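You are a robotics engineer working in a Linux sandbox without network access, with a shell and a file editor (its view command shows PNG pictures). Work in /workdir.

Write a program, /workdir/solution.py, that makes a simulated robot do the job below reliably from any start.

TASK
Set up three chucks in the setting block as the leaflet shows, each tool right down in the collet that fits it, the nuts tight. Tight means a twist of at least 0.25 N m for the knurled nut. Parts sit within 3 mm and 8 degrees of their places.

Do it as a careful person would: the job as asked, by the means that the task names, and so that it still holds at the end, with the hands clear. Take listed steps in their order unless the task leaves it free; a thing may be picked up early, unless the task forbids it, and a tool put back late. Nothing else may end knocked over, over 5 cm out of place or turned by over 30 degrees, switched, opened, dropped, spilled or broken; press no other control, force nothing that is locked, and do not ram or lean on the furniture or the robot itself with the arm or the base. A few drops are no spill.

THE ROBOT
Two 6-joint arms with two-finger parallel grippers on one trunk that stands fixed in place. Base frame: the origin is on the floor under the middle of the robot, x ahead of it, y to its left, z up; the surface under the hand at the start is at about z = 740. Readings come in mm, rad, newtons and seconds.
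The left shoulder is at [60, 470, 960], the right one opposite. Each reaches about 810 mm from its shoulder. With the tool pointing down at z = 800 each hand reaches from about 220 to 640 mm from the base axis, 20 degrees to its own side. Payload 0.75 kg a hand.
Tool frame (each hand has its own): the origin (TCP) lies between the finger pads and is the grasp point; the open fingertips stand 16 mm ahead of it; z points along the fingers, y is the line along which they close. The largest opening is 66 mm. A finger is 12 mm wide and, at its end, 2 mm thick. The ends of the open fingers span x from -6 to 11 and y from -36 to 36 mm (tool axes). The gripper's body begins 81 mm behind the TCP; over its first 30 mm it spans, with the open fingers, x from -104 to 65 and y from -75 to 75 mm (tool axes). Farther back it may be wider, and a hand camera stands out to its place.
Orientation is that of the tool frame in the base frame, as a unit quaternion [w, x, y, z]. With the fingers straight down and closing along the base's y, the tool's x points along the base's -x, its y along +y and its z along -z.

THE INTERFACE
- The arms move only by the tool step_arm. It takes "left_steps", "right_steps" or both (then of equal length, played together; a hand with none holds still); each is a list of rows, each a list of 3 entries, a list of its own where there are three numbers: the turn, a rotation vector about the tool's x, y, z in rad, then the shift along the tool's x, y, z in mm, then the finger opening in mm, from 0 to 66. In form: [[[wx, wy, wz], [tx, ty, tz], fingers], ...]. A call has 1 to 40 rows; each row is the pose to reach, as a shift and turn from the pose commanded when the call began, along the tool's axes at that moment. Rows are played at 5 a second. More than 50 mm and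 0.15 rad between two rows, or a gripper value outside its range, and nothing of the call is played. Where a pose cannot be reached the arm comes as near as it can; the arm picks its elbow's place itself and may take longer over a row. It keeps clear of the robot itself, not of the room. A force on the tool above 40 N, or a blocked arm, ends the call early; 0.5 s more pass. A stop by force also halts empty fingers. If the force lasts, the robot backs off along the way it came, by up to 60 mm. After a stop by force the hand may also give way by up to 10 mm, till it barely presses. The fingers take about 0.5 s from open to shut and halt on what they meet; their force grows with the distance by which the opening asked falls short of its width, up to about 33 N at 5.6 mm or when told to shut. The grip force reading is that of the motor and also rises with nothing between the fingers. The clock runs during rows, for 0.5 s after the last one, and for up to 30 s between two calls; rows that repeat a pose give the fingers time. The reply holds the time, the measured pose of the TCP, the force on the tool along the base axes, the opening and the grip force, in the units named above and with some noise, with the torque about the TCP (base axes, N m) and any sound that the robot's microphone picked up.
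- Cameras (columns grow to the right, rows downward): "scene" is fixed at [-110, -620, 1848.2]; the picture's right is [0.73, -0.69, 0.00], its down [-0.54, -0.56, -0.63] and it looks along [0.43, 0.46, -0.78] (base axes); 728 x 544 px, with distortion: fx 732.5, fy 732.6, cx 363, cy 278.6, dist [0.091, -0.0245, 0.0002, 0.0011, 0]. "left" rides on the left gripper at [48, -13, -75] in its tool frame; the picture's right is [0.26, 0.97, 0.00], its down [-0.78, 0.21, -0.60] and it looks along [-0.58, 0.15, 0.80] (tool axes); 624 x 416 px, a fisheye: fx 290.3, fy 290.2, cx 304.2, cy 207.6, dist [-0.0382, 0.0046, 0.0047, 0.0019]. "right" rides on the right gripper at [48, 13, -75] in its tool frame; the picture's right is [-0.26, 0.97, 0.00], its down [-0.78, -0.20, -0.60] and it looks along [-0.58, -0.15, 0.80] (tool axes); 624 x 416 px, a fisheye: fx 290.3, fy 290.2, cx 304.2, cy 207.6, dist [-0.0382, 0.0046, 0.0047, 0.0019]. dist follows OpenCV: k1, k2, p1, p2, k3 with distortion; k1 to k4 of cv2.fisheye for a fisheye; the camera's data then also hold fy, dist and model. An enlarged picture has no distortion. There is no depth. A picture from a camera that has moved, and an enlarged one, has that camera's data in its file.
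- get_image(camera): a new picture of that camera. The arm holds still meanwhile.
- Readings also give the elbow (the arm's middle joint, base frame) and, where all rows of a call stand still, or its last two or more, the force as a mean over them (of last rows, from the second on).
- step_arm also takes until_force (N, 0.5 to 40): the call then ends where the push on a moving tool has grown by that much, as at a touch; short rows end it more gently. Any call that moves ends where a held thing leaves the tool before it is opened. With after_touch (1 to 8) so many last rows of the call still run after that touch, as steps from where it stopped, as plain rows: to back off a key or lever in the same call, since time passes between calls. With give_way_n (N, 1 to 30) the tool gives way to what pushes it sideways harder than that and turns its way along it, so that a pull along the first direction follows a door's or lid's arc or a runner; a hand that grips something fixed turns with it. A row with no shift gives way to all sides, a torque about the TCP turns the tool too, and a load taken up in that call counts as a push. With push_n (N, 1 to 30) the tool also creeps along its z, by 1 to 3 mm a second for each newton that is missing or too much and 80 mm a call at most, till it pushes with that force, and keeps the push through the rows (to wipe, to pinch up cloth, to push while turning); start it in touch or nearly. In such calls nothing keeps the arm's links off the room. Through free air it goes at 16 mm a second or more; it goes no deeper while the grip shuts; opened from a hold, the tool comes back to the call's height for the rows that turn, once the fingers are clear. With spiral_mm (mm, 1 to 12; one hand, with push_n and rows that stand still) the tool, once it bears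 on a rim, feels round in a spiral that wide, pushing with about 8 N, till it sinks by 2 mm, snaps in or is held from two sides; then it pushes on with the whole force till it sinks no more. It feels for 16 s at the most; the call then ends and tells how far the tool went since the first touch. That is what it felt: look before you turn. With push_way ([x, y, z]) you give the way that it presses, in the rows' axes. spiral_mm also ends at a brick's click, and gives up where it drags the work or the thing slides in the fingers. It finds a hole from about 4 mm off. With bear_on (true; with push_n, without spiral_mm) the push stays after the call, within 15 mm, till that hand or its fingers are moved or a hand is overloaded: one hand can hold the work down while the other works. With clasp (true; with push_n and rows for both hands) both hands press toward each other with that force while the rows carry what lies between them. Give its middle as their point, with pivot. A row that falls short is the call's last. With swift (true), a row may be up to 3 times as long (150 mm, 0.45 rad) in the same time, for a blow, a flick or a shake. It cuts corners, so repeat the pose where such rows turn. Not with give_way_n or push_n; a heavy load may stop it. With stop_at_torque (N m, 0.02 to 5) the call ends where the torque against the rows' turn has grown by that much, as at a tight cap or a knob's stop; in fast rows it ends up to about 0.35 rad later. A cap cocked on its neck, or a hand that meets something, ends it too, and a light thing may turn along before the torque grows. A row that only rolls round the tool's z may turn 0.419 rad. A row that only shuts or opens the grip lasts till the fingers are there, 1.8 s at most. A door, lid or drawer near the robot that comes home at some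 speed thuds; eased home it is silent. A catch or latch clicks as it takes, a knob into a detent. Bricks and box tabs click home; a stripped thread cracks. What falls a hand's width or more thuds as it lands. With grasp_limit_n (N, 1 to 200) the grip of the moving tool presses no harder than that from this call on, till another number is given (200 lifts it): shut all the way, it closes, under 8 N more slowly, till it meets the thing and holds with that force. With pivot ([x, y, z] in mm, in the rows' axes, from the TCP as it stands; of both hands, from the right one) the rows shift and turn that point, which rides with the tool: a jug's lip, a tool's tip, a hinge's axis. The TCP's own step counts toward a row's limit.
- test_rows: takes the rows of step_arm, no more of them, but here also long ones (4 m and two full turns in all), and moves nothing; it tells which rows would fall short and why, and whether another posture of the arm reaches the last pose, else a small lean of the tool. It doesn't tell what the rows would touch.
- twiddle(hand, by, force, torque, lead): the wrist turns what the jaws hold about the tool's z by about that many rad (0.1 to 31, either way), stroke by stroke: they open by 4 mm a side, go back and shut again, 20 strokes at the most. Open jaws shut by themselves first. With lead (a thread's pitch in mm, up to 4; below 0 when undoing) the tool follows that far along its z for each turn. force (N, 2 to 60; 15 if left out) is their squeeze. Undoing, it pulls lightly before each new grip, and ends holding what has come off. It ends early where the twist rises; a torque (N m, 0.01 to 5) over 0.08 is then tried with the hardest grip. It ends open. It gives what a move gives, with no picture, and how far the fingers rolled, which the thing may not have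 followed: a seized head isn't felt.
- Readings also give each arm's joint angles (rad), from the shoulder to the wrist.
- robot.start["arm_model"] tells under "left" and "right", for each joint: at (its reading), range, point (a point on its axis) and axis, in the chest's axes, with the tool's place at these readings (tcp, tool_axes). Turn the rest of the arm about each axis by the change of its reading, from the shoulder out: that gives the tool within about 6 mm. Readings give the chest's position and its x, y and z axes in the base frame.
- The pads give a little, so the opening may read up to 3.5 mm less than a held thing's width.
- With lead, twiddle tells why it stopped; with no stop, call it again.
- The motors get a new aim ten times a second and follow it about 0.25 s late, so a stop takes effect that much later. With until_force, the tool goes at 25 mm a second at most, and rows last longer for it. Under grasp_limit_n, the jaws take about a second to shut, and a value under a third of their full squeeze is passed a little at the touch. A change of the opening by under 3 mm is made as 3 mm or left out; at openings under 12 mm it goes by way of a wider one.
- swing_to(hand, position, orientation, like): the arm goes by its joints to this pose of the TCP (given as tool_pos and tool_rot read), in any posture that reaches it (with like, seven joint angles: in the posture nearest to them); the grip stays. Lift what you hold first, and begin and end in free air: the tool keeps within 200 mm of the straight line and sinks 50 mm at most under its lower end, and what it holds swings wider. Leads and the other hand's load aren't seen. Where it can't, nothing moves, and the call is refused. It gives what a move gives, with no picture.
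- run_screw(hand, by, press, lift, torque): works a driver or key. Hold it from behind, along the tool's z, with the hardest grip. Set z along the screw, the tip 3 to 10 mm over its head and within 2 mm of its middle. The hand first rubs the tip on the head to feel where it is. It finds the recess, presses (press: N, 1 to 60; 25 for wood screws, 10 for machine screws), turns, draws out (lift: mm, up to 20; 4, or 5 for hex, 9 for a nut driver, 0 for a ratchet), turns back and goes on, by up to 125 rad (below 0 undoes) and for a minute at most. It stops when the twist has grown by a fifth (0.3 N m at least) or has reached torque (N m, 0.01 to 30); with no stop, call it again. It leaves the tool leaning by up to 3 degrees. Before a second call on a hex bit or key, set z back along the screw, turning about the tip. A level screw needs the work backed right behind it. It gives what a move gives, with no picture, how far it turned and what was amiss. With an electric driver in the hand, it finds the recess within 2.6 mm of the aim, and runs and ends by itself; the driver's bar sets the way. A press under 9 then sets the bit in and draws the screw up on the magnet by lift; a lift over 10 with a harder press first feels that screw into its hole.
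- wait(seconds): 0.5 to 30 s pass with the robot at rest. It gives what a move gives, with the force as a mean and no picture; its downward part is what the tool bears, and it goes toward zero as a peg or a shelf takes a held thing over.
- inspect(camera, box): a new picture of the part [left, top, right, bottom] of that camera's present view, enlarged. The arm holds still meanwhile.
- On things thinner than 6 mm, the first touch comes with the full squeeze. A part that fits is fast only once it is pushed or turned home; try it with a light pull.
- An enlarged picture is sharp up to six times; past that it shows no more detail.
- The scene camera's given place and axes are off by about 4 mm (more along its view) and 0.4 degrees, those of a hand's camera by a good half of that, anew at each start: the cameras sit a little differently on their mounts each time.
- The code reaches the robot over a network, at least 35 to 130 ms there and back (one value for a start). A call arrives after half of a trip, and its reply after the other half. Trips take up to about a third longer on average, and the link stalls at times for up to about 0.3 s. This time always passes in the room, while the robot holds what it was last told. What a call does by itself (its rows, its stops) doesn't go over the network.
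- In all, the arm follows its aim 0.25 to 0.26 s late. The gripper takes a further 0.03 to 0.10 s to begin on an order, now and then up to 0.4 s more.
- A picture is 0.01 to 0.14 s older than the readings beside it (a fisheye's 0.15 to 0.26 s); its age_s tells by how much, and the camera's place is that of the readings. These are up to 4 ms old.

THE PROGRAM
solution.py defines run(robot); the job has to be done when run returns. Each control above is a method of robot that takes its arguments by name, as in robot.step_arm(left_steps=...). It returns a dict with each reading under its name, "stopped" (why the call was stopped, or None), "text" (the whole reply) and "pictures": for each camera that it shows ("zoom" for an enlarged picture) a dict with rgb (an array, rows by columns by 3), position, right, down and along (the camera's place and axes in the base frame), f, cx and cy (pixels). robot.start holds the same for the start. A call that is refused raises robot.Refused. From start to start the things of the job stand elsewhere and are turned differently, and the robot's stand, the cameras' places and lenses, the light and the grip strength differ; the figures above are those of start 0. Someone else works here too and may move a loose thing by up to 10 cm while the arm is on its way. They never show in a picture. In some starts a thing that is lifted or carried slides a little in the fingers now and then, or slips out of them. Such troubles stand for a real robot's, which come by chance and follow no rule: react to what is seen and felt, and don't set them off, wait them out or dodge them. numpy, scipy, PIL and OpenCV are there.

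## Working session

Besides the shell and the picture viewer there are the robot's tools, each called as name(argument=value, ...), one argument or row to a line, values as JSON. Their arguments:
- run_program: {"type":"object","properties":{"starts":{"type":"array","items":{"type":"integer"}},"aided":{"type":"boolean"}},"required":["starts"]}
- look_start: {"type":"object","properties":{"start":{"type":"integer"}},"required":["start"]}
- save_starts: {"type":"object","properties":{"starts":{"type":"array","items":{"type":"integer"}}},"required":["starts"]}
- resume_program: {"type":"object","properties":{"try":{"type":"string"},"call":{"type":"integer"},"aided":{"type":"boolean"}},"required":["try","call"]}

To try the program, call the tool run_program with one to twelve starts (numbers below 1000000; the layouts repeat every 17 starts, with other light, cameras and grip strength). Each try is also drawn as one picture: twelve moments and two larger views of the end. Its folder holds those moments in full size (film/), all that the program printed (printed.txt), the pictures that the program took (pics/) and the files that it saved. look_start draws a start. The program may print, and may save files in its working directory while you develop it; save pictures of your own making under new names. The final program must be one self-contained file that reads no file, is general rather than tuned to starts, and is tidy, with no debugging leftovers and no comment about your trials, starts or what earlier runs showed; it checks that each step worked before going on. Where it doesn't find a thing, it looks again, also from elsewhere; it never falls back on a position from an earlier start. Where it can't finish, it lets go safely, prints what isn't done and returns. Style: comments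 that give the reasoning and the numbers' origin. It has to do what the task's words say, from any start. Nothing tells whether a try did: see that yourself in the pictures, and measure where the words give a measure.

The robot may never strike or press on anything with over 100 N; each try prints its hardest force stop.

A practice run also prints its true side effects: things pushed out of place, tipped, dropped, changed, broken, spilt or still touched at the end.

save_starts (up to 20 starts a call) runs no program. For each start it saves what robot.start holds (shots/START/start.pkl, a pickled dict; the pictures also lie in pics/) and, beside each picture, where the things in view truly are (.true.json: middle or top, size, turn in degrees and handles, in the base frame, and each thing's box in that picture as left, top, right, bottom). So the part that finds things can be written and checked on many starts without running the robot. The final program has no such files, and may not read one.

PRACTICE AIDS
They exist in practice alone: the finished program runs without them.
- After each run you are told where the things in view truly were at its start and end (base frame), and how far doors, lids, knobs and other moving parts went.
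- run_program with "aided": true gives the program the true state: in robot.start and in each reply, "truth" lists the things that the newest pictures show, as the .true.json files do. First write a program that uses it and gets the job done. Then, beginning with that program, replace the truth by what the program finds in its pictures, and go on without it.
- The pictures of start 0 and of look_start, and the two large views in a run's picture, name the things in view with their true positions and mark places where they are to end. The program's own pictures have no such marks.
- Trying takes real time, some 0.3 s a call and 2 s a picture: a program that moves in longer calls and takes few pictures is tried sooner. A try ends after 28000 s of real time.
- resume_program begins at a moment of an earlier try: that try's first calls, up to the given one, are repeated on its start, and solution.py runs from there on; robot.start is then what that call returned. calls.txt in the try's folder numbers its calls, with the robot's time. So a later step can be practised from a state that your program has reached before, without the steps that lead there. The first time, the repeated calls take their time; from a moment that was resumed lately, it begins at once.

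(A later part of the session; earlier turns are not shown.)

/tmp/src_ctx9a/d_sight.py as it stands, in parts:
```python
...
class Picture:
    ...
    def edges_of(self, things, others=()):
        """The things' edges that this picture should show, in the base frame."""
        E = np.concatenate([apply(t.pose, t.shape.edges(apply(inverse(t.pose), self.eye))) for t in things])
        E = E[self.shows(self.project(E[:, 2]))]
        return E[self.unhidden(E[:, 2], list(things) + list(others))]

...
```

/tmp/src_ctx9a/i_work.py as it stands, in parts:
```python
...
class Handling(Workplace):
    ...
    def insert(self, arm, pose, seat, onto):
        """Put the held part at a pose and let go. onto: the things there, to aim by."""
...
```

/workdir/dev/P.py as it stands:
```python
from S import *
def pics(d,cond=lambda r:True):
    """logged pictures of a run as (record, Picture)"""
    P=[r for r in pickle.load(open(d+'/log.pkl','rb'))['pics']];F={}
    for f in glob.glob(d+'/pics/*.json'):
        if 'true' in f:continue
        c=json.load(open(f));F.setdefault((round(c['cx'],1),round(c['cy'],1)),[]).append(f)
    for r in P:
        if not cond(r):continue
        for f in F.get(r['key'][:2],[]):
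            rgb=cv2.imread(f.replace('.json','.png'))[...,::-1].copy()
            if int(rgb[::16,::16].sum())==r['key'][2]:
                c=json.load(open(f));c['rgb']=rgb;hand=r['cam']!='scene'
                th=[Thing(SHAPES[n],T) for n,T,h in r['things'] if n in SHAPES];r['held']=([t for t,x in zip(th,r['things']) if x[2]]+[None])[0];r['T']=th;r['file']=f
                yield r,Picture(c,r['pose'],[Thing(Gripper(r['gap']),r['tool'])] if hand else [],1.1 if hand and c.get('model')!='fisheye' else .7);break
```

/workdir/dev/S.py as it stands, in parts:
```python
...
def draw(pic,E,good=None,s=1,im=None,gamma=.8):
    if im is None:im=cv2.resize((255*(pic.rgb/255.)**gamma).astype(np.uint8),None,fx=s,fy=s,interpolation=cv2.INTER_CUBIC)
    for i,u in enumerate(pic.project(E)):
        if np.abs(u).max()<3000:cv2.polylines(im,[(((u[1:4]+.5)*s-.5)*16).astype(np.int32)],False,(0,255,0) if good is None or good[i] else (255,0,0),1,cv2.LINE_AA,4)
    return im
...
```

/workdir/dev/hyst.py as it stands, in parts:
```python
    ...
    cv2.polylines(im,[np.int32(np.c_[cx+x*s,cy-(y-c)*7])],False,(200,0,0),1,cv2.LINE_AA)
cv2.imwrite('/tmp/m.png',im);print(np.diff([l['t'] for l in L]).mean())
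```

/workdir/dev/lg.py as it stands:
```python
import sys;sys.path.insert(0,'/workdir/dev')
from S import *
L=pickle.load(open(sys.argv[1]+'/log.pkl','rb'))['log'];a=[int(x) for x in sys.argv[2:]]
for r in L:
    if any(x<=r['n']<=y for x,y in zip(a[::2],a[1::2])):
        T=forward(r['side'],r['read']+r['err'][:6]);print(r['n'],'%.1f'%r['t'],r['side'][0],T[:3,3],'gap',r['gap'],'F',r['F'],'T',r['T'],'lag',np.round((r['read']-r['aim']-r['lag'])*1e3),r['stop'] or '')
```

run_program(
  starts=[49,50,51,52,53,54,55,56],
)

```text
start 49: the program ran to its end; ended at 1168 s after 692 calls; force stops 0; side effects: none; picture: runs/039_start49/film.png
truly, at the start (base frame, mm): chuck body middle [495.0, 90.0, 773.0], turned -6.0 degrees; small collet middle [305.0, -51.0, 760.0], turned 9.0 degrees; edge finder middle [477.0, -366.0, 790.0], turned -79.0 degrees; chuck body middle [615.0, -89.0, 773.0], turned -55.0 degrees; medium collet middle [466.0, -79.0, 760.0], turned 111.0 degrees; reamer middle [423.0, -376.0, 794.0], turned -79.0 degrees; chuck body middle [384.0, -58.0, 773.0], turned 91.0 degrees; large collet middle [339.0, 16.0, 760.0], turned 154.0 degrees; test bar middle [531.0, -356.0, 788.0], turned -79.0 degrees; knurled nut middle [411.0, -144.0, 752.0], turned -98.0 degrees; knurled nut middle [450.0, -270.0, 752.0], turned -147.0 degrees; knurled nut middle [339.0, -320.0, 752.0], turned 149.0 degrees; locking pin middle [400.0, 216.0, 764.0], turned -90.0 degrees; tool block middle [477.0, -366.0, 757.0], turned -79.0 degrees; pin rest middle [400.0, 205.0, 752.0], turned -90.0 degrees; chuck block middle [525.0, 32.0, 755.0], turned -90.0 degrees
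truly, at the end (base frame, mm): chuck body middle [540.0, -85.0, 783.0], turned -92.0 degrees; small collet middle [540.0, -85.0, 810.0], turned 54.0 degrees; edge finder middle [540.0, -84.0, 834.0], turned -150.0 degrees; chuck body middle [540.0, -235.0, 783.0], turned -91.0 degrees; medium collet middle [540.0, -159.0, 810.0], turned 112.0 degrees; reamer middle [540.0, -159.0, 838.0], turned 149.0 degrees; chuck body middle [540.0, -159.0, 783.0], turned 88.0 degrees; large collet middle [540.0, -234.0, 810.0], turned 150.0 degrees; test bar middle [540.0, -234.0, 832.0], turned -76.0 degrees; knurled nut middle [540.0, -85.0, 819.0], turned -130.0 degrees; knurled nut middle [540.0, -159.0, 819.0], turned -75.0 degrees; knurled nut middle [540.0, -235.0, 819.0], turned -134.0 degrees
All three chucks are set up and tight.

start 50: the program ran to its end; ended at 1547 s after 900 calls; force stops 0; side effects: none; picture: runs/039_start50/film.png
truly, at the start (base frame, mm): chuck body middle [603.0, 155.0, 773.0], turned 132.0 degrees; small collet middle [527.0, -112.0, 760.0], turned -76.0 degrees; edge finder middle [626.0, -324.0, 790.0], turned -89.0 degrees; chuck body middle [460.0, -104.0, 773.0], turned -85.0 degrees; medium collet middle [494.0, -11.0, 760.0], turned 45.0 degrees; reamer middle [571.0, -324.0, 794.0], turned -89.0 degrees; chuck body middle [460.0, 151.0, 773.0], turned 51.0 degrees; large collet middle [410.0, 14.0, 760.0], turned 3.0 degrees; test bar middle [681.0, -323.0, 788.0], turned -89.0 degrees; knurled nut middle [364.0, -60.0, 752.0], turned 140.0 degrees; knurled nut middle [388.0, -175.0, 752.0], turned -23.0 degrees; knurled nut middle [501.0, -249.0, 752.0], turned 126.0 degrees; locking pin middle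 [450.0, 266.0, 764.0], turned -90.0 degrees; pin rest middle [450.0, 255.0, 752.0], turned -90.0 degrees; letter t type middle [417.0, 381.0, 767.0], turned -90.0 degrees; chuck block middle [575.0, 82.0, 755.0], turned -90.0 degrees
truly, at the end (base frame, mm): chuck body middle [590.0, -35.0, 783.0], turned 87.0 degrees; small collet middle [590.0, -35.0, 810.0], turned -34.0 degrees; edge finder middle [590.0, -35.0, 834.0], turned -3.0 degrees; chuck body middle [590.0, -185.0, 783.0], turned -92.0 degrees; medium collet middle [590.0, -110.0, 810.0], turned 31.0 degrees; reamer middle [590.0, -110.0, 838.0], turned -15.0 degrees; chuck body middle [590.0, -110.0, 783.0], turned -94.0 degrees; large collet middle [590.0, -185.0, 810.0], turned -27.0 degrees; test bar middle [590.0, -185.0, 832.0], turned -110.0 degrees; knurled nut middle [590.0, -35.0, 819.0], turned 110.0 degrees; knurled nut middle [590.0, -110.0, 819.0], turned -47.0 degrees; knurled nut middle [590.0, -185.0, 819.0], turned 45.0 degrees
T2: the chuck body has slid in the fingers
T1: the edge finder has slid in the fingers
T3: the knurled nut slipped out of the fingers
All three chucks are set up and tight.

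start 51: the program ran to its end; ended at 1186 s after 694 calls; force stops 0; side effects: none; picture: runs/039_start51/film.png
truly, at the start (base frame, mm): chuck body middle [366.0, -28.0, 773.0], turned 127.0 degrees; small collet middle [253.0, 115.0, 760.0], turned -25.0 degrees; edge finder middle [498.0, -332.0, 790.0], turned -99.0 degrees; chuck body middle [484.0, 56.0, 773.0], turned 146.0 degrees; medium collet middle [329.0, 114.0, 760.0], turned -135.0 degrees; reamer middle [444.0, -323.0, 794.0], turned -99.0 degrees; chuck body middle [404.0, -114.0, 773.0], turned 67.0 degrees; large collet middle [261.0, 13.0, 760.0], turned 49.0 degrees; test bar middle [552.0, -341.0, 788.0], turned -99.0 degrees; knurled nut middle [333.0, -126.0, 752.0], turned -95.0 degrees; knurled nut middle [336.0, -236.0, 752.0], turned 63.0 degrees; knurled nut middle [274.0, -337.0, 752.0], turned -81.0 degrees; tool block middle [498.0, -332.0, 757.0], turned -99.0 degrees; locator screw middle [408.0, -475.0, 767.0], turned -90.0 degrees; screw block middle [408.0, -475.0, 754.0], turned -90.0 degrees; locking pin middle [350.0, 266.0, 764.0], turned -90.0 degrees
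truly, at the end (base frame, mm): chuck body middle [490.0, -110.0, 783.0], turned 88.0 degrees; small collet middle [490.0, -35.0, 810.0], turned -96.0 degrees; edge finder middle [490.0, -34.0, 834.0], turned -145.0 degrees; chuck body middle [490.0, -35.0, 783.0], turned -90.0 degrees; medium collet middle [490.0, -109.0, 810.0], turned -141.0 degrees; reamer middle [490.0, -109.0, 838.0], turned 154.0 degrees; chuck body middle [490.0, -185.0, 783.0], turned 87.0 degrees; large collet middle [490.0, -184.0, 810.0], turned -124.0 degrees; test bar middle [490.0, -184.0, 832.0], turned 173.0 degrees; knurled nut middle [490.0, -35.0, 819.0], turned -109.0 degrees; knurled nut middle [490.0, -110.0, 819.0], turned -25.0 degrees; knurled nut middle [490.0, -185.0, 819.0], turned 148.0 degrees; locking pin middle [350.0, 266.0, 764.0], turned -90.0 degrees; letter t type middle [317.0, 381.0, 767.0], turned -90.0 degrees; pin rest middle [350.0, 255.0, 752.0], turned -90.0 degrees
All three chucks are set up and tight.

start 52: the program ran to its end; ended at 2290 s after 905 calls; force stops 0; side effects: none; picture: runs/039_start52/film.png
truly, at the start (base frame, mm): chuck body middle [481.0, -145.0, 773.0], turned -8.0 degrees; small collet middle [439.0, 70.0, 760.0], turned -79.0 degrees; edge finder middle [507.0, -313.0, 790.0], turned -115.0 degrees; chuck body middle [539.0, 196.0, 773.0], turned -88.0 degrees; medium collet middle [368.0, 52.0, 760.0], turned 75.0 degrees; reamer middle [457.0, -290.0, 794.0], turned -115.0 degrees; chuck body middle [620.0, 207.0, 773.0], turned -138.0 degrees; large collet middle [482.0, -81.0, 760.0], turned 17.0 degrees; test bar middle [557.0, -337.0, 788.0], turned -115.0 degrees; knurled nut middle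 [411.0, -116.0, 752.0], turned 4.0 degrees; knurled nut middle [369.0, -231.0, 752.0], turned 64.0 degrees; knurled nut middle [373.0, -338.0, 752.0], turned -54.0 degrees; locking pin middle [450.0, 266.0, 764.0], turned -90.0 degrees; pin rest middle [450.0, 255.0, 752.0], turned -90.0 degrees; chuck block middle [575.0, 82.0, 755.0], turned -90.0 degrees; letter t type middle [417.0, 381.0, 767.0], turned -90.0 degrees
truly, at the end (base frame, mm): chuck body middle [590.0, -185.0, 783.0], turned -89.0 degrees; small collet middle [589.0, -35.0, 810.0], turned -116.0 degrees; edge finder middle [590.0, -34.0, 834.0], turned -130.0 degrees; chuck body middle [590.0, -109.0, 783.0], turned 90.0 degrees; medium collet middle [590.0, -109.0, 810.0], turned 30.0 degrees; reamer middle [397.0, -147.0, 747.0], turned 71.0 degrees; chuck body middle [590.0, -35.0, 783.0], turned -89.0 degrees; large collet middle [590.0, -185.0, 810.0], turned -23.0 degrees; test bar middle [557.0, -337.0, 788.0], turned -115.0 degrees; knurled nut middle [411.0, -116.0, 752.0], turned 4.0 degrees; knurled nut middle [369.0, -231.0, 752.0], turned 64.0 degrees; knurled nut middle [373.0, -338.0, 752.0], turned -54.0 degrees
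T2: the reamer is not home
T2: no hand can take the reamer
T2: no hand can take the reamer
T2: no hand can take the reamer
T2: no hand can take the reamer
T2: no hand can take the reamer
T2: no hand can take the reamer
T2: no hand can take the reamer
T2: no hand can take the reamer
T2: no hand can take the reamer
T2: no hand can take the reamer
T2: no hand can take the reamer
T2: no hand can take the reamer
T2: no hand can take the reamer
T2: no hand can take the reamer
T2: no hand can take the reamer
T2: no hand can take the reamer
T2: no hand can take the reamer
T2: no hand can take the reamer
T2: no hand can take the reamer
T2: no hand can take the reamer
T2: no hand can take the reamer
T2: no hand can take the reamer
T2: no hand can take the reamer
T2: no hand can take the reamer
Giving up: too much has gone wrong
Not done - T1: knurled nut, tightening; T2: reamer, knurled nut, tightening; T3: test bar, knurled nut, tightening

start 53: the program ran to its end; ended at 1460 s after 874 calls; force stops 0; side effects: none; picture: runs/039_start53/film.png
truly, at the start (base frame, mm): chuck body middle [602.0, 44.0, 773.0], turned 144.0 degrees; small collet middle [458.0, 105.0, 760.0], turned 34.0 degrees; edge finder middle [543.0, -200.0, 790.0], turned -70.0 degrees; chuck body middle [597.0, 272.0, 773.0], turned -84.0 degrees; medium collet middle [330.0, 215.0, 760.0], turned 8.0 degrees; reamer middle [492.0, -220.0, 794.0], turned -70.0 degrees; chuck body middle [481.0, 266.0, 773.0], turned 107.0 degrees; large collet middle [436.0, 5.0, 760.0], turned -156.0 degrees; test bar middle [595.0, -181.0, 788.0], turned -70.0 degrees; knurled nut middle [325.0, 24.0, 752.0], turned -61.0 degrees; knurled nut middle [385.0, -61.0, 752.0], turned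 -94.0 degrees; knurled nut middle [373.0, -149.0, 752.0], turned 47.0 degrees; locking pin middle [400.0, 366.0, 764.0], turned -90.0 degrees; pin rest middle [400.0, 355.0, 752.0], turned -90.0 degrees; letter h type middle [413.0, 481.0, 767.0], turned -90.0 degrees; letter t type middle [367.0, 481.0, 767.0], turned -90.0 degrees
truly, at the end (base frame, mm): chuck body middle [540.0, -85.0, 783.0], turned 89.0 degrees; small collet middle [540.0, 65.0, 810.0], turned 88.0 degrees; edge finder middle [540.0, 65.0, 834.0], turned -101.0 degrees; chuck body middle [540.0, 66.0, 783.0], turned -90.0 degrees; medium collet middle [540.0, -10.0, 810.0], turned -85.0 degrees; reamer middle [540.0, -10.0, 838.0], turned -163.0 degrees; chuck body middle [540.0, -10.0, 783.0], turned 90.0 degrees; large collet middle [540.0, -85.0, 810.0], turned 153.0 degrees; test bar middle [540.0, -85.0, 832.0], turned -52.0 degrees; knurled nut middle [540.0, 66.0, 819.0], turned -118.0 degrees; knurled nut middle [540.0, -10.0, 819.0], turned -111.0 degrees; knurled nut middle [540.0, -85.0, 819.0], turned 65.0 degrees
T2: the reamer is not home
All three chucks are set up and tight.

start 54: the program ran to its end; ended at 1487 s after 865 calls; force stops 0; side effects: none; picture: runs/039_start54/film.png
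truly, at the start (base frame, mm): chuck body middle [405.0, -23.0, 773.0], turned 90.0 degrees; small collet middle [393.0, 135.0, 760.0], turned -159.0 degrees; edge finder middle [504.0, -170.0, 790.0], turned -59.0 degrees; chuck body middle [423.0, 43.0, 773.0], turned -157.0 degrees; medium collet middle [322.0, 160.0, 760.0], turned 94.0 degrees; reamer middle [457.0, -198.0, 794.0], turned -59.0 degrees; chuck body middle [624.0, -51.0, 773.0], turned 43.0 degrees; large collet middle [343.0, 211.0, 760.0], turned 8.0 degrees; test bar middle [551.0, -141.0, 788.0], turned -59.0 degrees; knurled nut middle [304.0, -18.0, 752.0], turned -81.0 degrees; knurled nut middle [363.0, -92.0, 752.0], turned -1.0 degrees; knurled nut middle [337.0, -186.0, 752.0], turned -28.0 degrees; chuck block middle [525.0, 232.0, 755.0], turned -90.0 degrees; tool block middle [504.0, -170.0, 757.0], turned -59.0 degrees; locking pin middle [400.0, 416.0, 764.0], turned -90.0 degrees; locator screw middle [458.0, -325.0, 767.0], turned -90.0 degrees
truly, at the end (base frame, mm): chuck body middle [540.0, 40.0, 783.0], turned 87.0 degrees; small collet middle [540.0, 116.0, 810.0], turned 94.0 degrees; edge finder middle [540.0, 116.0, 834.0], turned 99.0 degrees; chuck body middle [540.0, 115.0, 783.0], turned -93.0 degrees; medium collet middle [540.0, 41.0, 810.0], turned -32.0 degrees; reamer middle [541.0, 40.0, 838.0], turned 177.0 degrees; chuck body middle [540.0, -35.0, 783.0], turned 89.0 degrees; large collet middle [539.0, -35.0, 810.0], turned -53.0 degrees; test bar middle [539.0, -35.0, 832.0], turned -93.0 degrees; knurled nut middle [540.0, 115.0, 819.0], turned -11.0 degrees; knurled nut middle [540.0, 40.0, 819.0], turned 12.0 degrees; knurled nut middle [540.0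, -35.0, 819.0], turned -99.0 degrees
T1: the edge finder has slid in the fingers
T1: the edge finder is not where it was
T2: the reamer is not home
T2: the reamer is not where it was
T3: the knurled nut is not seen in the fingers
All three chucks are set up and tight.

start 55: the program ran to its end; ended at 1247 s after 697 calls; force stops 0; side effects: none; picture: runs/039_start55/film.png
truly, at the start (base frame, mm): chuck body middle [499.0, 304.0, 773.0], turned -114.0 degrees; small collet middle [339.0, 172.0, 760.0], turned -15.0 degrees; edge finder middle [453.0, -229.0, 790.0], turned -60.0 degrees; chuck body middle [386.0, 87.0, 773.0], turned 53.0 degrees; medium collet middle [425.0, 249.0, 760.0], turned -2.0 degrees; reamer middle [405.0, -256.0, 794.0], turned -60.0 degrees; chuck body middle [388.0, -18.0, 773.0], turned 83.0 degrees; large collet middle [282.0, 78.0, 760.0], turned 83.0 degrees; test bar middle [501.0, -201.0, 788.0], turned -60.0 degrees; knurled nut middle [278.0, -15.0, 752.0], turned -94.0 degrees; knurled nut middle [375.0, -112.0, 752.0], turned -66.0 degrees; knurled nut middle [302.0, -230.0, 752.0], turned -94.0 degrees; locking pin middle [350.0, 366.0, 764.0], turned -90.0 degrees; pin rest middle [350.0, 355.0, 752.0], turned -90.0 degrees; chuck block middle [475.0, 182.0, 755.0], turned -90.0 degrees; letter h type middle [363.0, 481.0, 767.0], turned -90.0 degrees
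truly, at the end (base frame, mm): chuck body middle [490.0, 65.0, 783.0], turned 90.0 degrees; small collet middle [490.0, 66.0, 810.0], turned -137.0 degrees; edge finder middle [490.0, 66.0, 834.0], turned 57.0 degrees; chuck body middle [490.0, -10.0, 783.0], turned 87.0 degrees; medium collet middle [490.0, -10.0, 810.0], turned -126.0 degrees; reamer middle [490.0, -10.0, 838.0], turned -48.0 degrees; chuck body middle [490.0, -85.0, 783.0], turned 90.0 degrees; large collet middle [490.0, -85.0, 810.0], turned 26.0 degrees; test bar middle [491.0, -85.0, 832.0], turned 0.0 degrees; knurled nut middle [490.0, 65.0, 819.0], turned -15.0 degrees; knurled nut middle [490.0, -10.0, 819.0], turned -102.0 degrees; knurled nut middle [490.0, -85.0, 819.0], turned -179.0 degrees; locking pin middle [350.0, 366.0, 764.0], turned -90.0 degrees
All three chucks are set up and tight.

start 56: the program ran to its end; ended at 1353 s after 844 calls; force stops 0; side effects: none; picture: runs/039_start56/film.png
truly, at the start (base frame, mm): chuck body middle [277.0, 97.0, 773.0], turned -63.0 degrees; small collet middle [276.0, -66.0, 760.0], turned 134.0 degrees; edge finder middle [494.0, -422.0, 790.0], turned -102.0 degrees; chuck body middle [395.0, -194.0, 773.0], turned 124.0 degrees; medium collet middle [408.0, 84.0, 760.0], turned 156.0 degrees; reamer middle [440.0, -410.0, 794.0], turned -102.0 degrees; chuck body middle [533.0, 28.0, 773.0], turned -44.0 degrees; large collet middle [379.0, -119.0, 760.0], turned 117.0 degrees; test bar middle [548.0, -433.0, 788.0], turned -102.0 degrees; knurled nut middle [283.0, -148.0, 752.0], turned -172.0 degrees; knurled nut middle [337.0, -282.0, 752.0], turned -146.0 degrees; knurled nut middle [293.0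, -418.0, 752.0], turned -111.0 degrees; locking pin middle [350.0, 166.0, 764.0], turned -90.0 degrees; pin rest middle [350.0, 155.0, 752.0], turned -90.0 degrees; chuck block middle [481.0, -25.0, 755.0], turned -81.0 degrees; letter h type middle [363.0, 281.0, 767.0], turned -90.0 degrees
truly, at the end (base frame, mm): chuck body middle [490.0, -135.0, 783.0], turned -93.0 degrees; small collet middle [490.0, -135.0, 810.0], turned -25.0 degrees; edge finder middle [490.0, -134.0, 834.0], turned 11.0 degrees; chuck body middle [490.0, -285.0, 783.0], turned -90.0 degrees; medium collet middle [489.0, -209.0, 810.0], turned 151.0 degrees; reamer middle [490.0, -210.0, 838.0], turned 91.0 degrees; chuck body middle [490.0, -210.0, 783.0], turned -91.0 degrees; large collet middle [489.0, -285.0, 810.0], turned 114.0 degrees; test bar middle [489.0, -285.0, 832.0], turned -141.0 degrees; knurled nut middle [490.0, -135.0, 819.0], turned -7.0 degrees; knurled nut middle [490.0, -210.0, 819.0], turned -98.0 degrees; knurled nut middle [490.0, -285.0, 819.0], turned -99.0 degrees; letter t type middle [317.0, 281.0, 767.0], turned -90.0 degrees; letter x type middle [317.0, 327.0, 767.0], turned -90.0 degrees; locking pin middle [350.0, 166.0, 764.0], turned -90.0 degrees; letter h type middle [363.0, 281.0, 767.0], turned -90.0 degrees
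T3: the chuck body does not go in
T1: the edge finder has slid in the fingers
T3: the knurled nut slipped out of the fingers
All three chucks are set up and tight.
```

```bash
cd /workdir; for s in 50 54 56; do echo == $s; grep -n -B8 -A3 "PRINT.*\(slid\)" runs/039_start$s/out.txt | cut -c1-200; done
```

```text
== 50
40-[97 203] yaw 0 0.086 0.074
41-[99 206] locate chuck body [ 0.07  0.19 -0.23] 83 102
42-[99 206] yaw 3 0.281 0.218
43-[100 207]   reach [-0.19 -1.13 -3.55]
44-[101 208]   reach [ 0.37 -0.71  0.2 ]
45-[102 210] gap 41.2 23.0
46-[103 210] in hand chuck body True [ 0.2 -0.2  0.2 -0.2 -0.  -0. ] 38/94 [ 3.5  0.  -0.1 -1.9 -0.1  0. ] 46/91 [ 3.5  0.  -0.1 -1.9 -0.1  0. ] 46/91
47-[105 211] in hand chuck body False [ 0.7  0.1  0.1  0.  -0.1  0.1] 30/96 [-0.5  0.   1.   0.   0.1  0.2] 42/96 [ 5.3  0.1  1.7  0.1  0.3 -0.3] 43/94
48:[105 211] PRINT T2: the chuck body has slid in the fingers
49-[106 213]   lower [ 1.11  2.74 29.83  0.45 -0.43  0.1 ] 0.0 [-1.6, -3.6, -0.9]
50-[107 214]   lower [-0.4   2.6  28.6   0.38  0.11  0.09] 0 [1.3, 3.9, -5.7]
51-[108 215]   lower [ 0.84  2.62 29.53  0.46 -0.19  0.08] 0 [2.5, 5.2, -6.0]
--
245-[335 482] align [ 1.03  1.04  0.02 -0.    0.    0.  ] 78 95
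246-[335 482] SEATED large collet [ 0.01  0.04  1.25 -0.02  0.02 -0.  ] 61 79
247-[336 482] grasp edge finder [ 620.2  -323.31  790.  ] right cost 0.6 tilt 40
248-[339 487] locate edge finder [ 0.03  1.22 -1.56] 62 66
249-[341 489] locate edge finder [ 0.19  0.2  -0.14] 56 66
250-[342 490] gap 11.6 23.3
251-[343 490] in hand edge finder True [-0.1 -0.2 -0.  -0.   0.   0. ] 1/17 [3.  1.  0.1 0.  0.  0. ] 19/21 [3.  1.  0.1 0.  0.  0. ] 19/21
252-[345 492] in hand edge finder False [ 0.2  0.  -0.   0.  -0.1  0. ] 17/35 [  2.    0.  -29.3  -0.1  -1.5   0. ] 39/68 [  2.    0.  -29.3  -0.1  -1.5   0. ] 39/68
253:[345 492] PRINT T1: the edge finder has slid in the fingers
254-[345 492]   lower [ 1.18  3.01 20.89  1.36 -0.61  0.34] 0.0 [0.3, -0.2, -2.8]
255-[346 494]   lower [-0.51  1.42 17.87  0.03 -0.25  0.05] 0 [-3.7, -1.2, 0.4]
256-[347 495]   lower [-0.68  1.09 15.91  0.15  0.05  0.07] 0 [-2.1, -0.6, 0.4]
== 54
178-[256 383] SEATED large collet [ 0.04 -0.16  0.52 -0.55 -0.69  0.  ] 46 76
179-[257 383] grasp edge finder [ 501.67 -170.3   790.  ] right cost 4.4 tilt 60
180-[260 396] locate edge finder [ 0.41 -0.31 -0.66] 60 63
181-[262 398] locate edge finder [-0.11  0.79 -0.42] 51 55
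182-[263 399]   reach [-1.68 -0.14  0.43]
183-[264 400] gap 11.4 26.7
184-[265 400] in hand edge finder True [ 0.   0.1  0.3  0.   0.  -0. ] 8/19 [ 3.4 -0.5  0.4  1.9  0.   0. ] 16/17 [ 4.3 -1.9  0.3  0.1 -0.   0. ] 16/17
185-[267 402] in hand edge finder False [ 0.1  0.  -0.   0.  -0.   0. ] 19/38 [-25.3   0.3  16.5   0.1  25.8  -0. ] 23/31 [-25.3   0.3  16.5   0.1  25.8  -0. ] 23/31
186:[267 402] PRINT T1: the edge finder has slid in the fingers
187-[270 406] in hand edge finder False [ 0.   0.   0.2  0.  -0.   0. ] 17/31 [-2.4  0.2  0.1  0.2  7.8 -0. ] 22/33 [-2.4  0.2  0.1  0.2  7.8 -0. ] 22/33
188-[271 408]   lower [ 0.43  0.81 38.33 -0.36  0.01 -0.21] 0.0 [-3.1, -0.9, 1.7]
189-[272 409]   lower [ 0.55  0.87 35.71  0.   -0.11  0.08] 0 [-3.5, 0.0, 1.1]
== 56
315-[388 510] align [ 0.39 -0.48  0.04 -0.02  0.01  0.01] 80 94
316-[388 510] SEATED large collet [-0.21 -0.11  1.25 -0.07 -0.52 -0.  ] 63 79
317-[389 510] grasp edge finder [ 496.69 -423.27  790.  ] right cost 0.2 tilt 25
318-[392 518] locate edge finder [-1.61 -0.49  0.21] 63 66
319-[394 520] locate edge finder [ 0.55  0.22 -1.14] 61 66
320-[395 522] gap 11.5 32.1
321-[396 522] in hand edge finder True [0.1 0.4 0.  0.  0.  0. ] 4/16 [-0.7  1.3 -0.  -0.1 -0.  -0. ] 16/17 [-0.7  1.3 -0.  -0.1 -0.  -0. ] 16/17
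322-[398 524] in hand edge finder False [-0.4 -0.1 -0.1 -0.   0.2  0. ] 8/35 [  5.1  -0.1 -28.4  -0.3  -5.4  -0. ] 55/68 [  5.1  -0.1 -28.4  -0.3  -5.4  -0. ] 55/68
323:[398 524] PRINT T1: the edge finder has slid in the fingers
324-[398 524]   lower [ 1.61  3.76 21.63  4.65 -2.63 -0.06] 0.0 [-0.4, -1.4, -2.7]
325-[399 525]   lower [-0.05 -0.46 18.09 -0.08 -0.17  0.37] 0 [-3.2, -0.6, -0.7]
326-[400 526]   lower [ 0.19  0.25 15.49  0.1   0.    0.11] 0 [-1.6, 0.6, 0.0]
```

```bash
cd /workdir; for s in 52 53 54; do echo == $s; grep -n -B30 -A12 "PRINT.*\(reamer is not home\)" runs/039_start$s/out.txt | cut -c1-170; done
```

```text
== 52
290-[388 543]   lower [-5.84 -5.22 43.7   0.21 -0.26  0.17] 0.0 [-1.6, -2.4, 0.5]
291-[389 544]   lower [-5.82 -5.31 43.67  0.2  -0.26  0.16] 0.0 [-0.5, -1.7, 0.6]
292-[390 545]   lower [-5.72 -5.31 43.67  0.21 -0.27  0.16] 0.0 [-2.5, -1.7, 1.2]
293-[392 546] in hand reamer False [-1.  -0.1 -0.  -0.   0.4  0.1] 27/39 [-1.  -0.1  1.8 -0.   0.5  0.1] 31/39 [-1.  -0.1  1.8 -0.   0.5  0.1] 31/39
294-[392 546] align [-0.43 -0.49  0.1  -0.01  0.02 -0.05] 121 166
295-[392 546]   lower [-6.99 -5.37 51.3   0.32  0.19  0.25] 0.0 [-0.4, 1.0, -2.6]
296-[393 548]   lower [-5.82 -5.36 41.36 -0.07 -0.01 -0.25] 0 [-0.2, 1.2, 0.7]
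297-[394 549]   lower [-4.28 -4.35 41.46  0.07 -0.38 -0.15] 0 [-1.3, -1.5, 1.8]
298-[395 550]   lower [-4.11 -3.99 41.36  0.19 -0.37 -0.14] 1.5 [-0.5, -1.1, 3.4]
299-[396 551]   lower [-2.78 -2.97 41.18  0.41 -0.53  0.16] 3.0 [0.1, -0.3, 6.7]
300-[397 552]   lower [-3.05 -3.09 41.16  0.35 -0.51  0.15] 4.5 [-0.1, -1.1, 7.5]
301-[398 553]   lower [-2.76 -2.82 41.15  0.46 -0.57  0.05] 6.0 [0.9, -1.1, 11.3]
302-[400 554] in hand reamer False [-0.9 -0.1  0.2 -0.   0.7  0.4] 31/39 [-1.  -0.1  0.2  0.2  1.5 30.1] 32/39 [-3.9  0.  -1.9  1.8  6.5 29.8] 34/39
303-[400 554] align [0.25 0.02 0.1  0.   0.   0.03] 48 164
304-[400 554]   lower [-6.27 -3.66 65.22  1.23 -0.74 30.08] 0.0 [-1.1, -1.8, -1.2]
305-[401 557]   lower [-43.6  -42.33  52.12   0.05  -0.12  -0.27] 0 [-1.4, -1.4, 0.4]
306-[402 558]   lower [-41.95 -40.78  37.91  -0.24   0.04   0.19] 0 [1.3, 0.3, -1.0]
307-[403 559]   lower [-42.3  -37.96  26.42  -0.     0.38   0.18] 0 [-0.1, 0.1, -0.1]
308-[404 560]   lower [-37.09 -34.39  22.56   0.83  -0.89  -0.31] 0 [0.1, 1.8, 0.8]
309-[405 561]   lower [-39.59 -37.32  10.51  -0.22   0.06   0.04] 0 [-0.7, -1.3, -0.7]
310-[406 562]   lower [-38.53 -36.01   2.91  -0.1   -0.01  -0.05] 0 [-2.3, -1.5, 0.1]
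311-[407 562]   lower [-38.97 -36.31  -3.8   -0.3    0.26  -0.02] 0 [-1.4, -2.2, -0.1]
312-[410 564] align [ 0.2  -0.16  0.03 -0.01  0.02  0.01] 178 262
313-[410 564] SEATED reamer [ 0.16  0.3   0.11  0.01 -0.    0.  ] 8 17
314-[412 569] align [-0.23  0.38  0.09  0.01 -0.03  0.09] 197 272
315-[412 569] SEATED reamer [-0.33  0.42 -3.42  0.4   0.33 -0.6 ] 9 54
316-[414 573] align [-0.    0.56  0.15  0.02 -0.03  0.17] 208 313
317-[414 573] SEATED reamer [ 0.1  -0.18 -1.51 -0.13  0.04 50.11] 12 48
318-[418 583] align [ 0.13  0.84 -0.17 -0.01 -0.   -0.  ] 137 189
319-[418 583] SEATED reamer [-0.17  0.24  8.36  0.43  0.05 49.62] 24 52
320:[418 583] PRINT T2: the reamer is not home
321-[420 587] align [-0.17  0.66  0.15  0.01 -0.02  0.07] 184 248
322-[420 587] SEATED reamer [-0.38  0.46  2.11  0.48  0.17 39.93] 15 57
323-[422 591] align [-0.2   0.57  0.1   0.02 -0.02  0.18] 212 309
324-[422 591] SEATED reamer [ 0.24 -0.14 -1.25 -0.24 -0.2  40.24] 12 49
325-[426 601] align [ 0.02  0.65  0.2   0.02 -0.02 -0.09] 125 185
326-[426 601] SEATED reamer [ 0.07 -0.12  9.    0.04 -0.01  0.4 ] 19 52
327-[428 604] align [ 0.21  0.61 -0.21 -0.01  0.01  0.11] 97 128
328-[428 604] SEATED medium collet [ 0.09 -0.06  0.   -0.4  -0.25  0.  ] 34 62
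329-[433 610] patch [ 427. -127.  765.] 0.61200655
330-[435 621] close reamer [ 397.11 -141.24  744.35] 87 33 53
331-[435 621] bores []
332-[435 621] survey [('reamer', 397.0, -141.0, 'lying')]
== 53
270-[369 545]   lower [-1.81 -1.   44.34  0.42 -0.34  0.19] 0 [-2.2, -4.4, -1.0]
271-[370 546]   lower [-1.34 -0.91 44.22  0.51 -0.39 -0.21] 0 [-2.9, -3.8, -0.4]
272-[371 547]   lower [-1.34 -0.81 44.32  0.52 -0.4  -0.2 ] 0.0 [-2.3, -3.7, -0.9]
273-[372 548]   lower [-0.87  0.05 44.44  0.59 -0.49  0.04] 0.0 [-1.4, 0.0, -0.2]
274-[373 549]   lower [-0.78 -0.05 44.34  0.58 -0.49  0.04] 0.0 [-0.8, -0.3, -0.1]
275-[374 550]   lower [-0.7  -0.24 44.14  0.58 -0.48 -0.01] 0.0 [-0.2, 0.3, 0.2]
276-[375 551]   lower [-1.09 -1.44 38.05  0.07 -0.3   0.15] 0.0 [2.6, 4.6, 2.3]
277-[376 552]   lower [-0.28 -0.54 38.04  0.24 -0.47  0.14] 0 [-2.7, -4.2, 0.1]
278-[377 553]   lower [-0.07 -0.5  38.02  0.4  -0.12  0.07] 1.5 [-2.0, -3.6, 2.0]
279-[378 554]   lower [ 0.5  -0.36 37.92  0.65 -0.24 -0.32] 3.0 [-1.2, -2.5, 4.2]
280-[379 555]   lower [ 0.27  0.2  37.88  0.69 -0.02 -0.29] 4.5 [0.5, -1.7, 6.0]
281-[380 556]   lower [ 0.28  0.61 37.78  0.73 -0.05 -0.26] 6.0 [0.0, -1.3, 10.4]
282-[382 557] in hand reamer False [-0.9 -0.2  0.1 -0.   0.5  0.5] 30/40 [-0.3 -0.5 -0.9 -0.3 -0.1 29.8] 36/41 [-0.3 -0.5 -0.9 -0.3 -0.1 29.8] 36/41
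283-[382 557] align [-0.57 -0.08  0.09 -0.01  0.   -0.01] 52 122
284-[382 557]   lower [-1.74 -2.89 48.98 -0.19  0.08 29.54] 0.0 [0.3, 0.5, -3.5]
285-[383 560]   lower [-40.76 -59.77  23.27  -0.57  -0.03  -0.08] 0 [3.8, 4.0, -1.6]
286-[384 561]   lower [-38.34 -54.96  15.75   0.34  -0.51  -0.15] 0 [-2.4, -3.2, 0.4]
287-[385 562]   lower [-37.69 -53.73   8.94   0.41  -0.46  -0.25] 0 [-2.0, -2.8, -0.4]
288-[386 563]   lower [-37.15 -53.19   3.75   0.39  -0.46  -0.15] 0 [-2.0, -2.7, -1.8]
289-[387 564]   lower [-36.23 -52.42   2.14   0.47  -0.54   0.05] 0 [0.0, 0.2, 1.5]
290-[388 565]   lower [-35.61 -52.1    1.25   0.54  -0.67   0.07] 0 [-0.3, 0.6, 0.4]
291-[389 566]   lower [-39.6  -55.64 -16.37  -0.59   0.52   0.42] 1.5 [2.2, 4.1, -2.2]
292-[393 570] align [ 0.81 -0.02 -0.18 -0.    0.    0.03] 178 357
293-[393 570] SEATED reamer [ 0.03  0.13 16.94  0.04 -0.02 19.9 ] 8 25
294-[397 576] align [ 0.77 -0.28  0.08  0.04 -0.01 -0.13] 181 326
295-[397 576] SEATED reamer [ 0.15 -0.2   3.7  -0.07  0.05 49.26] 14 58
296-[399 580] align [ 1.32 -0.04 -0.16  0.02 -0.01 -0.03] 122 186
297-[399 580] SEATED reamer [ 0.01  0.22 -0.1   0.37  0.04  0.15] 11 48
298-[403 591] align [ 1.31  0.8  -0.27 -0.02  0.03 -0.06] 235 331
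299-[403 591] SEATED reamer [ 0.05  0.01 22.9   0.08  0.02  9.92] 7 49
300:[403 591] PRINT T2: the reamer is not home
301-[405 594] align [ 0.93 -0.29  0.11  0.03 -0.01 -0.15] 184 330
302-[405 594] SEATED reamer [-0.3   0.25  3.22  0.36  0.14 50.11] 9 57
303-[407 599] align [ 1.51 -0.29 -0.04  0.02 -0.   -0.04] 111 186
304-[407 599] SEATED reamer [ 0.12 -0.4  17.81 -0.53 -0.07 10.18] 13 47
305-[411 609] align [ 1.42  0.82 -0.11  0.01  0.05 -0.06] 219 326
306-[411 609] SEATED reamer [-0.06  0.06 23.86  0.01 -0.02 19.91] 9 49
307-[413 612] align [ 1.52 -0.23  0.09 -0.   -0.02  0.08] 142 157
308-[413 612] SEATED medium collet [ 0.08 -0.14 -1.75  0.06  0.04  0.  ] 35 52
309-[418 618] patch [503. -61. 765.] 0.46677113
310-[420 630] close reamer [498.45 -65.48 794.41] 0 51 63
311-[422 636] close reamer [499.45 -65.17 795.16] 0 60 69
312-[422 636] bores []
== 54
235-[332 506]   lower [ 0.3   0.23  1.16 -0.02  0.01 -0.1 ] 0 [-5.6, -4.7, 1.2]
236-[333 507]   lower [ 1.25  1.71  0.5   0.71 -0.27 -0.29] 0 [1.8, 0.7, 3.1]
237-[337 511] align [ 0.3   0.96  0.06 -0.   -0.   -0.  ] 16 28
238-[337 511] SEATED edge finder [ 0.16  0.12  0.71  0.21 -0.07 -0.  ] 55 60
239-[338 511] grasp reamer [ 455.19 -197.83  794.  ] right cost 0.8 tilt 45
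240-[341 518] locate reamer [ 1.2  -0.8  -1.14] 48 52
241-[343 521] locate reamer [-0.45  0.58 -0.11] 43 43
242-[344 522]   reach [1.01 0.87 1.61]
243-[345 524] gap 12.7 26.7
244-[346 524] in hand reamer True [ 0.5 -0.8  0.1  0.1 -0.  -0.2] 22/23 [ 0.5 -0.8  0.1  0.1 -0.  -0.2] 22/23 [ 0.5 -0.8  0.1  0.1 -0.  -0.2] 22/23
245-[348 526] in hand reamer False [ 0.3  0.  -0.   0.  -0.2  0.1] 41/42 [ 0.3  0.  -0.   0.  -0.2  0.1] 41/42 [ 0.3  0.  -0.   0.  -0.2  0.1] 41/42
246-[348 526] turn cost 0.29672192367075234
247-[352 532] in hand reamer False [-0.2 -0.1 -0.1 -0.   0.1  0.4] 39/41 [-0.2 -0.1 -0.2  0.1  0.1 39.9] 40/40 [-0.2 -0.1 -0.2  0.1  0.1 39.9] 40/40
248-[354 539] in hand reamer False [ 0.  -0.1 -0.1 -0.  -0.  -0. ] 40/40 [ 0.  -0.1 -0.1 -0.  -0.  29.7] 41/41 [ 0.  -0.1 -0.1 -0.  -0.  29.7] 41/41
249-[354 539] align [ 0.53  0.62 -0.04 -0.   -0.   -0.01] 54 94
250-[354 539]   lower [ -7.05 -10.32  48.02   0.2   -0.18  30.01] 0.0 [-2.1, -3.2, -0.4]
251-[355 542]   lower [-42.15 -67.6   34.11   0.42   0.11   0.18] 0 [-1.4, -3.2, -0.7]
252-[356 542]   lower [-41.17 -66.84  22.83   0.36  -0.01   0.15] 0 [0.8, 1.7, -1.0]
253-[357 544]   lower [-41.44 -66.9   12.42   0.02   0.2    0.14] 0 [-2.1, -2.4, -0.5]
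254-[358 544]   lower [-39.53 -63.44  11.21   0.8   -0.31   0.24] 0 [-1.3, -0.6, 0.7]
255-[359 546]   lower [-40.4  -65.35   3.04   0.25  -0.02   0.21] 0 [0.9, 1.6, -0.5]
256-[360 546]   lower [-43.09 -69.28 -18.33  -0.85   0.68   0.3 ] 0 [3.0, 5.9, -2.8]
257-[364 550] align [ 0.9   0.07 -0.04  0.03  0.   -0.05] 216 341
258-[364 550] SEATED reamer [-0.02  0.14 -0.5   0.08 -0.01 -0.  ] 8 21
259-[367 562] align [-0.01 -0.56 -0.45  0.08  0.02 -0.2 ] 208 301
260-[367 562] SEATED reamer [ 0.06  0.07  0.37  0.14 -0.08  0.  ] 8 47
261-[369 566] align [ 1.15  0.68 -0.09 -0.01  0.02  0.17] 179 282
262-[369 566] SEATED reamer [-0.12 -0.02 26.34 -0.08  0.28 10.05] 14 51
263-[373 577] align [ 0.63  0.64 -0.03  0.01  0.   -0.  ] 56 162
264-[373 577] SEATED reamer [ 0.12  0.17  9.48  0.28 -0.2  19.38] 33 63
265:[373 577] PRINT T2: the reamer is not home
266-[374 577] grasp reamer [537.13  40.49 846.48] left cost 0.3 tilt 35
267-[377 583] locate reamer [-3.13  1.12  3.01] 16 52
268-[377 583] PRINT T2: the reamer is not where it was
269-[379 584] align [-0.01 -0.01 -0.63  0.09  0.01 -0.11] 199 299
270-[379 584] SEATED reamer [-0.02 -0.1   0.52 -0.03  0.04  0.14] 7 57
271-[381 588] align [ 0.51 -0.12  0.03 -0.07  0.    0.22] 169 288
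272-[381 588] SEATED reamer [ 0.14  0.05 33.07 -0.02 -0.1  49.7 ] 9 49
273-[385 599] align [-0.16 -0.05  0.12  0.02  0.01 -0.02] 48 161
274-[385 599] SEATED reamer [ 0.06  0.21  7.9   0.08 -0.14 50.17] 24 53
275-[387 603] align [ 0.07  0.14 -0.26  0.02  0.01 -0.01] 85 112
276-[387 603] SEATED medium collet [-0.08 -0.19  1.15  0.11  0.03  0.  ] 45 62
277-[392 608] patch [443. -53. 765.] 0.6330891
```

```bash
cd /workdir; python3 dev/lg.py runs/039_start56 393 402 | cut -c1-190; python3 dev/lg.py runs/039_start50 340 347| cut -c1-190;  python3 dev/lg.py runs/039_start54 262 275| cut -c1-190; cat > /tmp/v.py <<'EOF'
import sys;sys.path.insert(0,'/workdir/dev')
from P import *
ims=[]
for d,ns in (('039_start56',(396,398)),('039_start50',(343,345)),('039_start54',(265,267)),('039_start50',(99,103,105))):
    for r,p in pics('/workdir/runs/'+d,lambda r:r['n'] in ns):
        im=(255*(p.rgb/255.)**.7).astype(np.uint8)
        if r['held']:im=draw(p,p.edges_of([r['held']]),im=im)
        ims.append(cv2.resize(im,(500,500)))
im=np.vstack([np.hstack(ims[i:i+3]) for i in (0,3,6)]);cv2.imwrite('/tmp/m.png',im[...,::-1])
EOF
python3 /tmp/v.py
```

```text
393 520.4 r [ 494.69 -422.68  817.93] gap 29.4 F [ 0.1 -0.1  0.9] T [0.02 0.08 0.  ] lag [-0.  3. -1.  3.  4. -6.] 
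395 521.8 r [ 494.72 -423.05  817.59] gap 11.5 F [0.3 1.  1.9] T [ 0.02 -0.05  0.  ] lag [-1.  3. -1.  2.  3. -5.] 
397 523.8 r [ 494.09 -424.21  865.26] gap 4.5 F [-0.4 -1.4 -2.7] T [-0.02 -0.03 -0.02] lag [-3.  2. -1. -1.  2. -2.] 
399 525.2 r [ 496.52 -419.54  862.41] gap 4.5 F [-3.2 -0.6 -0.7] T [ 0.02 -0.11  0.02] lag [-1. -0.  3.  1. -3. -9.] 
400 526.2 r [ 497.07 -419.16  859.81] gap 4.5 F [-1.6  0.6  0. ] T [-0.02  0.06  0.01] lag [-1.  0. -2.  2.  3. -3.] 
401 527.2 r [ 496.7  -418.67  857.11] gap 4.5 F [ 1.2 -0.1  0.9] T [-0.07  0.01  0.01] lag [-1. -2.  4.  8. -4.  1.] 
402 528.1 r [ 497.3  -418.98  854.78] gap 4.5 F [-1.8 -0.8  0.5] T [0.02 0.04 0.02] lag [-1. -2.  1.  5. -2. -9.] 
340 488.9 r [ 621.7  -322.1   818.04] gap 29.0 F [0.2 0.1 1.2] T [-0.01  0.05 -0.02] lag [  3.   1.  -9. -11.  -1.   8.] 
342 490.4 r [ 621.06 -320.98  817.69] gap 11.6 F [ 0.6 -1.3  2.7] T [-0.05 -0.02 -0.01] lag [ 3.  3. -7.  0.  3. -2.] 
344 492.4 r [ 621.69 -319.94  865.46] gap 4.6 F [ 0.3 -0.2 -2.8] T [-0.01 -0.04 -0.02] lag [ 3. -1. -1. -1.  0. -1.] 
346 493.7 r [ 621.33 -319.49  862.21] gap 4.6 F [-3.7 -1.2  0.4] T [ 0.02 -0.07  0.  ] lag [ 3. -5. 10.  4. -8. -7.] 
347 494.7 r [ 621.69 -320.04  860.23] gap 4.6 F [-2.1 -0.6  0.4] T [-0.03  0.05  0.02] lag [ 1. -2.  1.  2.  2. -0.] 
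263 398.9 r [ 504.13 -171.94  816.66] gap 28.6 F [ 0.3 -0.7  2. ] T [ 0.01 -0.01  0.08] lag [-0.  2. -4.  1. -4. -3.] 
264 400.1 r [ 504.35 -171.6   816.76] gap 11.4 F [-1.1 -1.   1.4] T [-0.09 -0.02  0.01] lag [ 0.  2. -4.  3. -6. -3.] 
266 402.1 r [ 501.39 -172.46  861.52] gap 11.7 F [ 2.4  0.6 -3.2] T [-0.02 -0.05 -0.03] lag [ 3.  3.  3. -2.  1.  2.] 
268 404.3 r [ 500.96 -173.63  919.82] gap 11.7 F [-0.6  0.  -2. ] T [ 0.05 -0.02 -0.03] lag [ 2.  1. -3. -3. -2. -0.] 
269 406.3 r [ 505.74 -174.88  861.43] gap 11.7 F [-2.7 -0.9  1. ] T [-0.05  0.03  0.01] lag [-2. -2. -0.  0. -5. -5.] 
271 408.4 r [ 505.48 -178.17  838.05] gap 11.7 F [-3.1 -0.9  1.7] T [-0.09  0.02 -0.01] lag [ 2. -2.  2.  0. -8.  1.] 
272 409.4 r [ 505.54 -178.44  835.36] gap 11.7 F [-3.5  0.   1.1] T [-0.04 -0.01 -0.08] lag [ 2.  1. -5.  0. -0.  2.] 
273 410.4 r [ 505.51 -178.47  831.97] gap 11.7 F [-3.7 -0.4  2.5] T [-0.06  0.07 -0.08] lag [ 2.  3. -6.  0. -0.  4.] 
274 411.4 r [ 506.05 -178.57  829.47] gap 11.7 F [-3.9  0.7  2.7] T [0.   0.01 0.02] lag [ 1.  3. -9.  1.  2.  6.] 
275 412.4 r [ 504.99 -178.51  827.14] gap 11.7 F [1.2 0.2 1.6] T [0.07 0.07 0.07] lag [ 2.  1. -3.  1.  2.  5.] 
```

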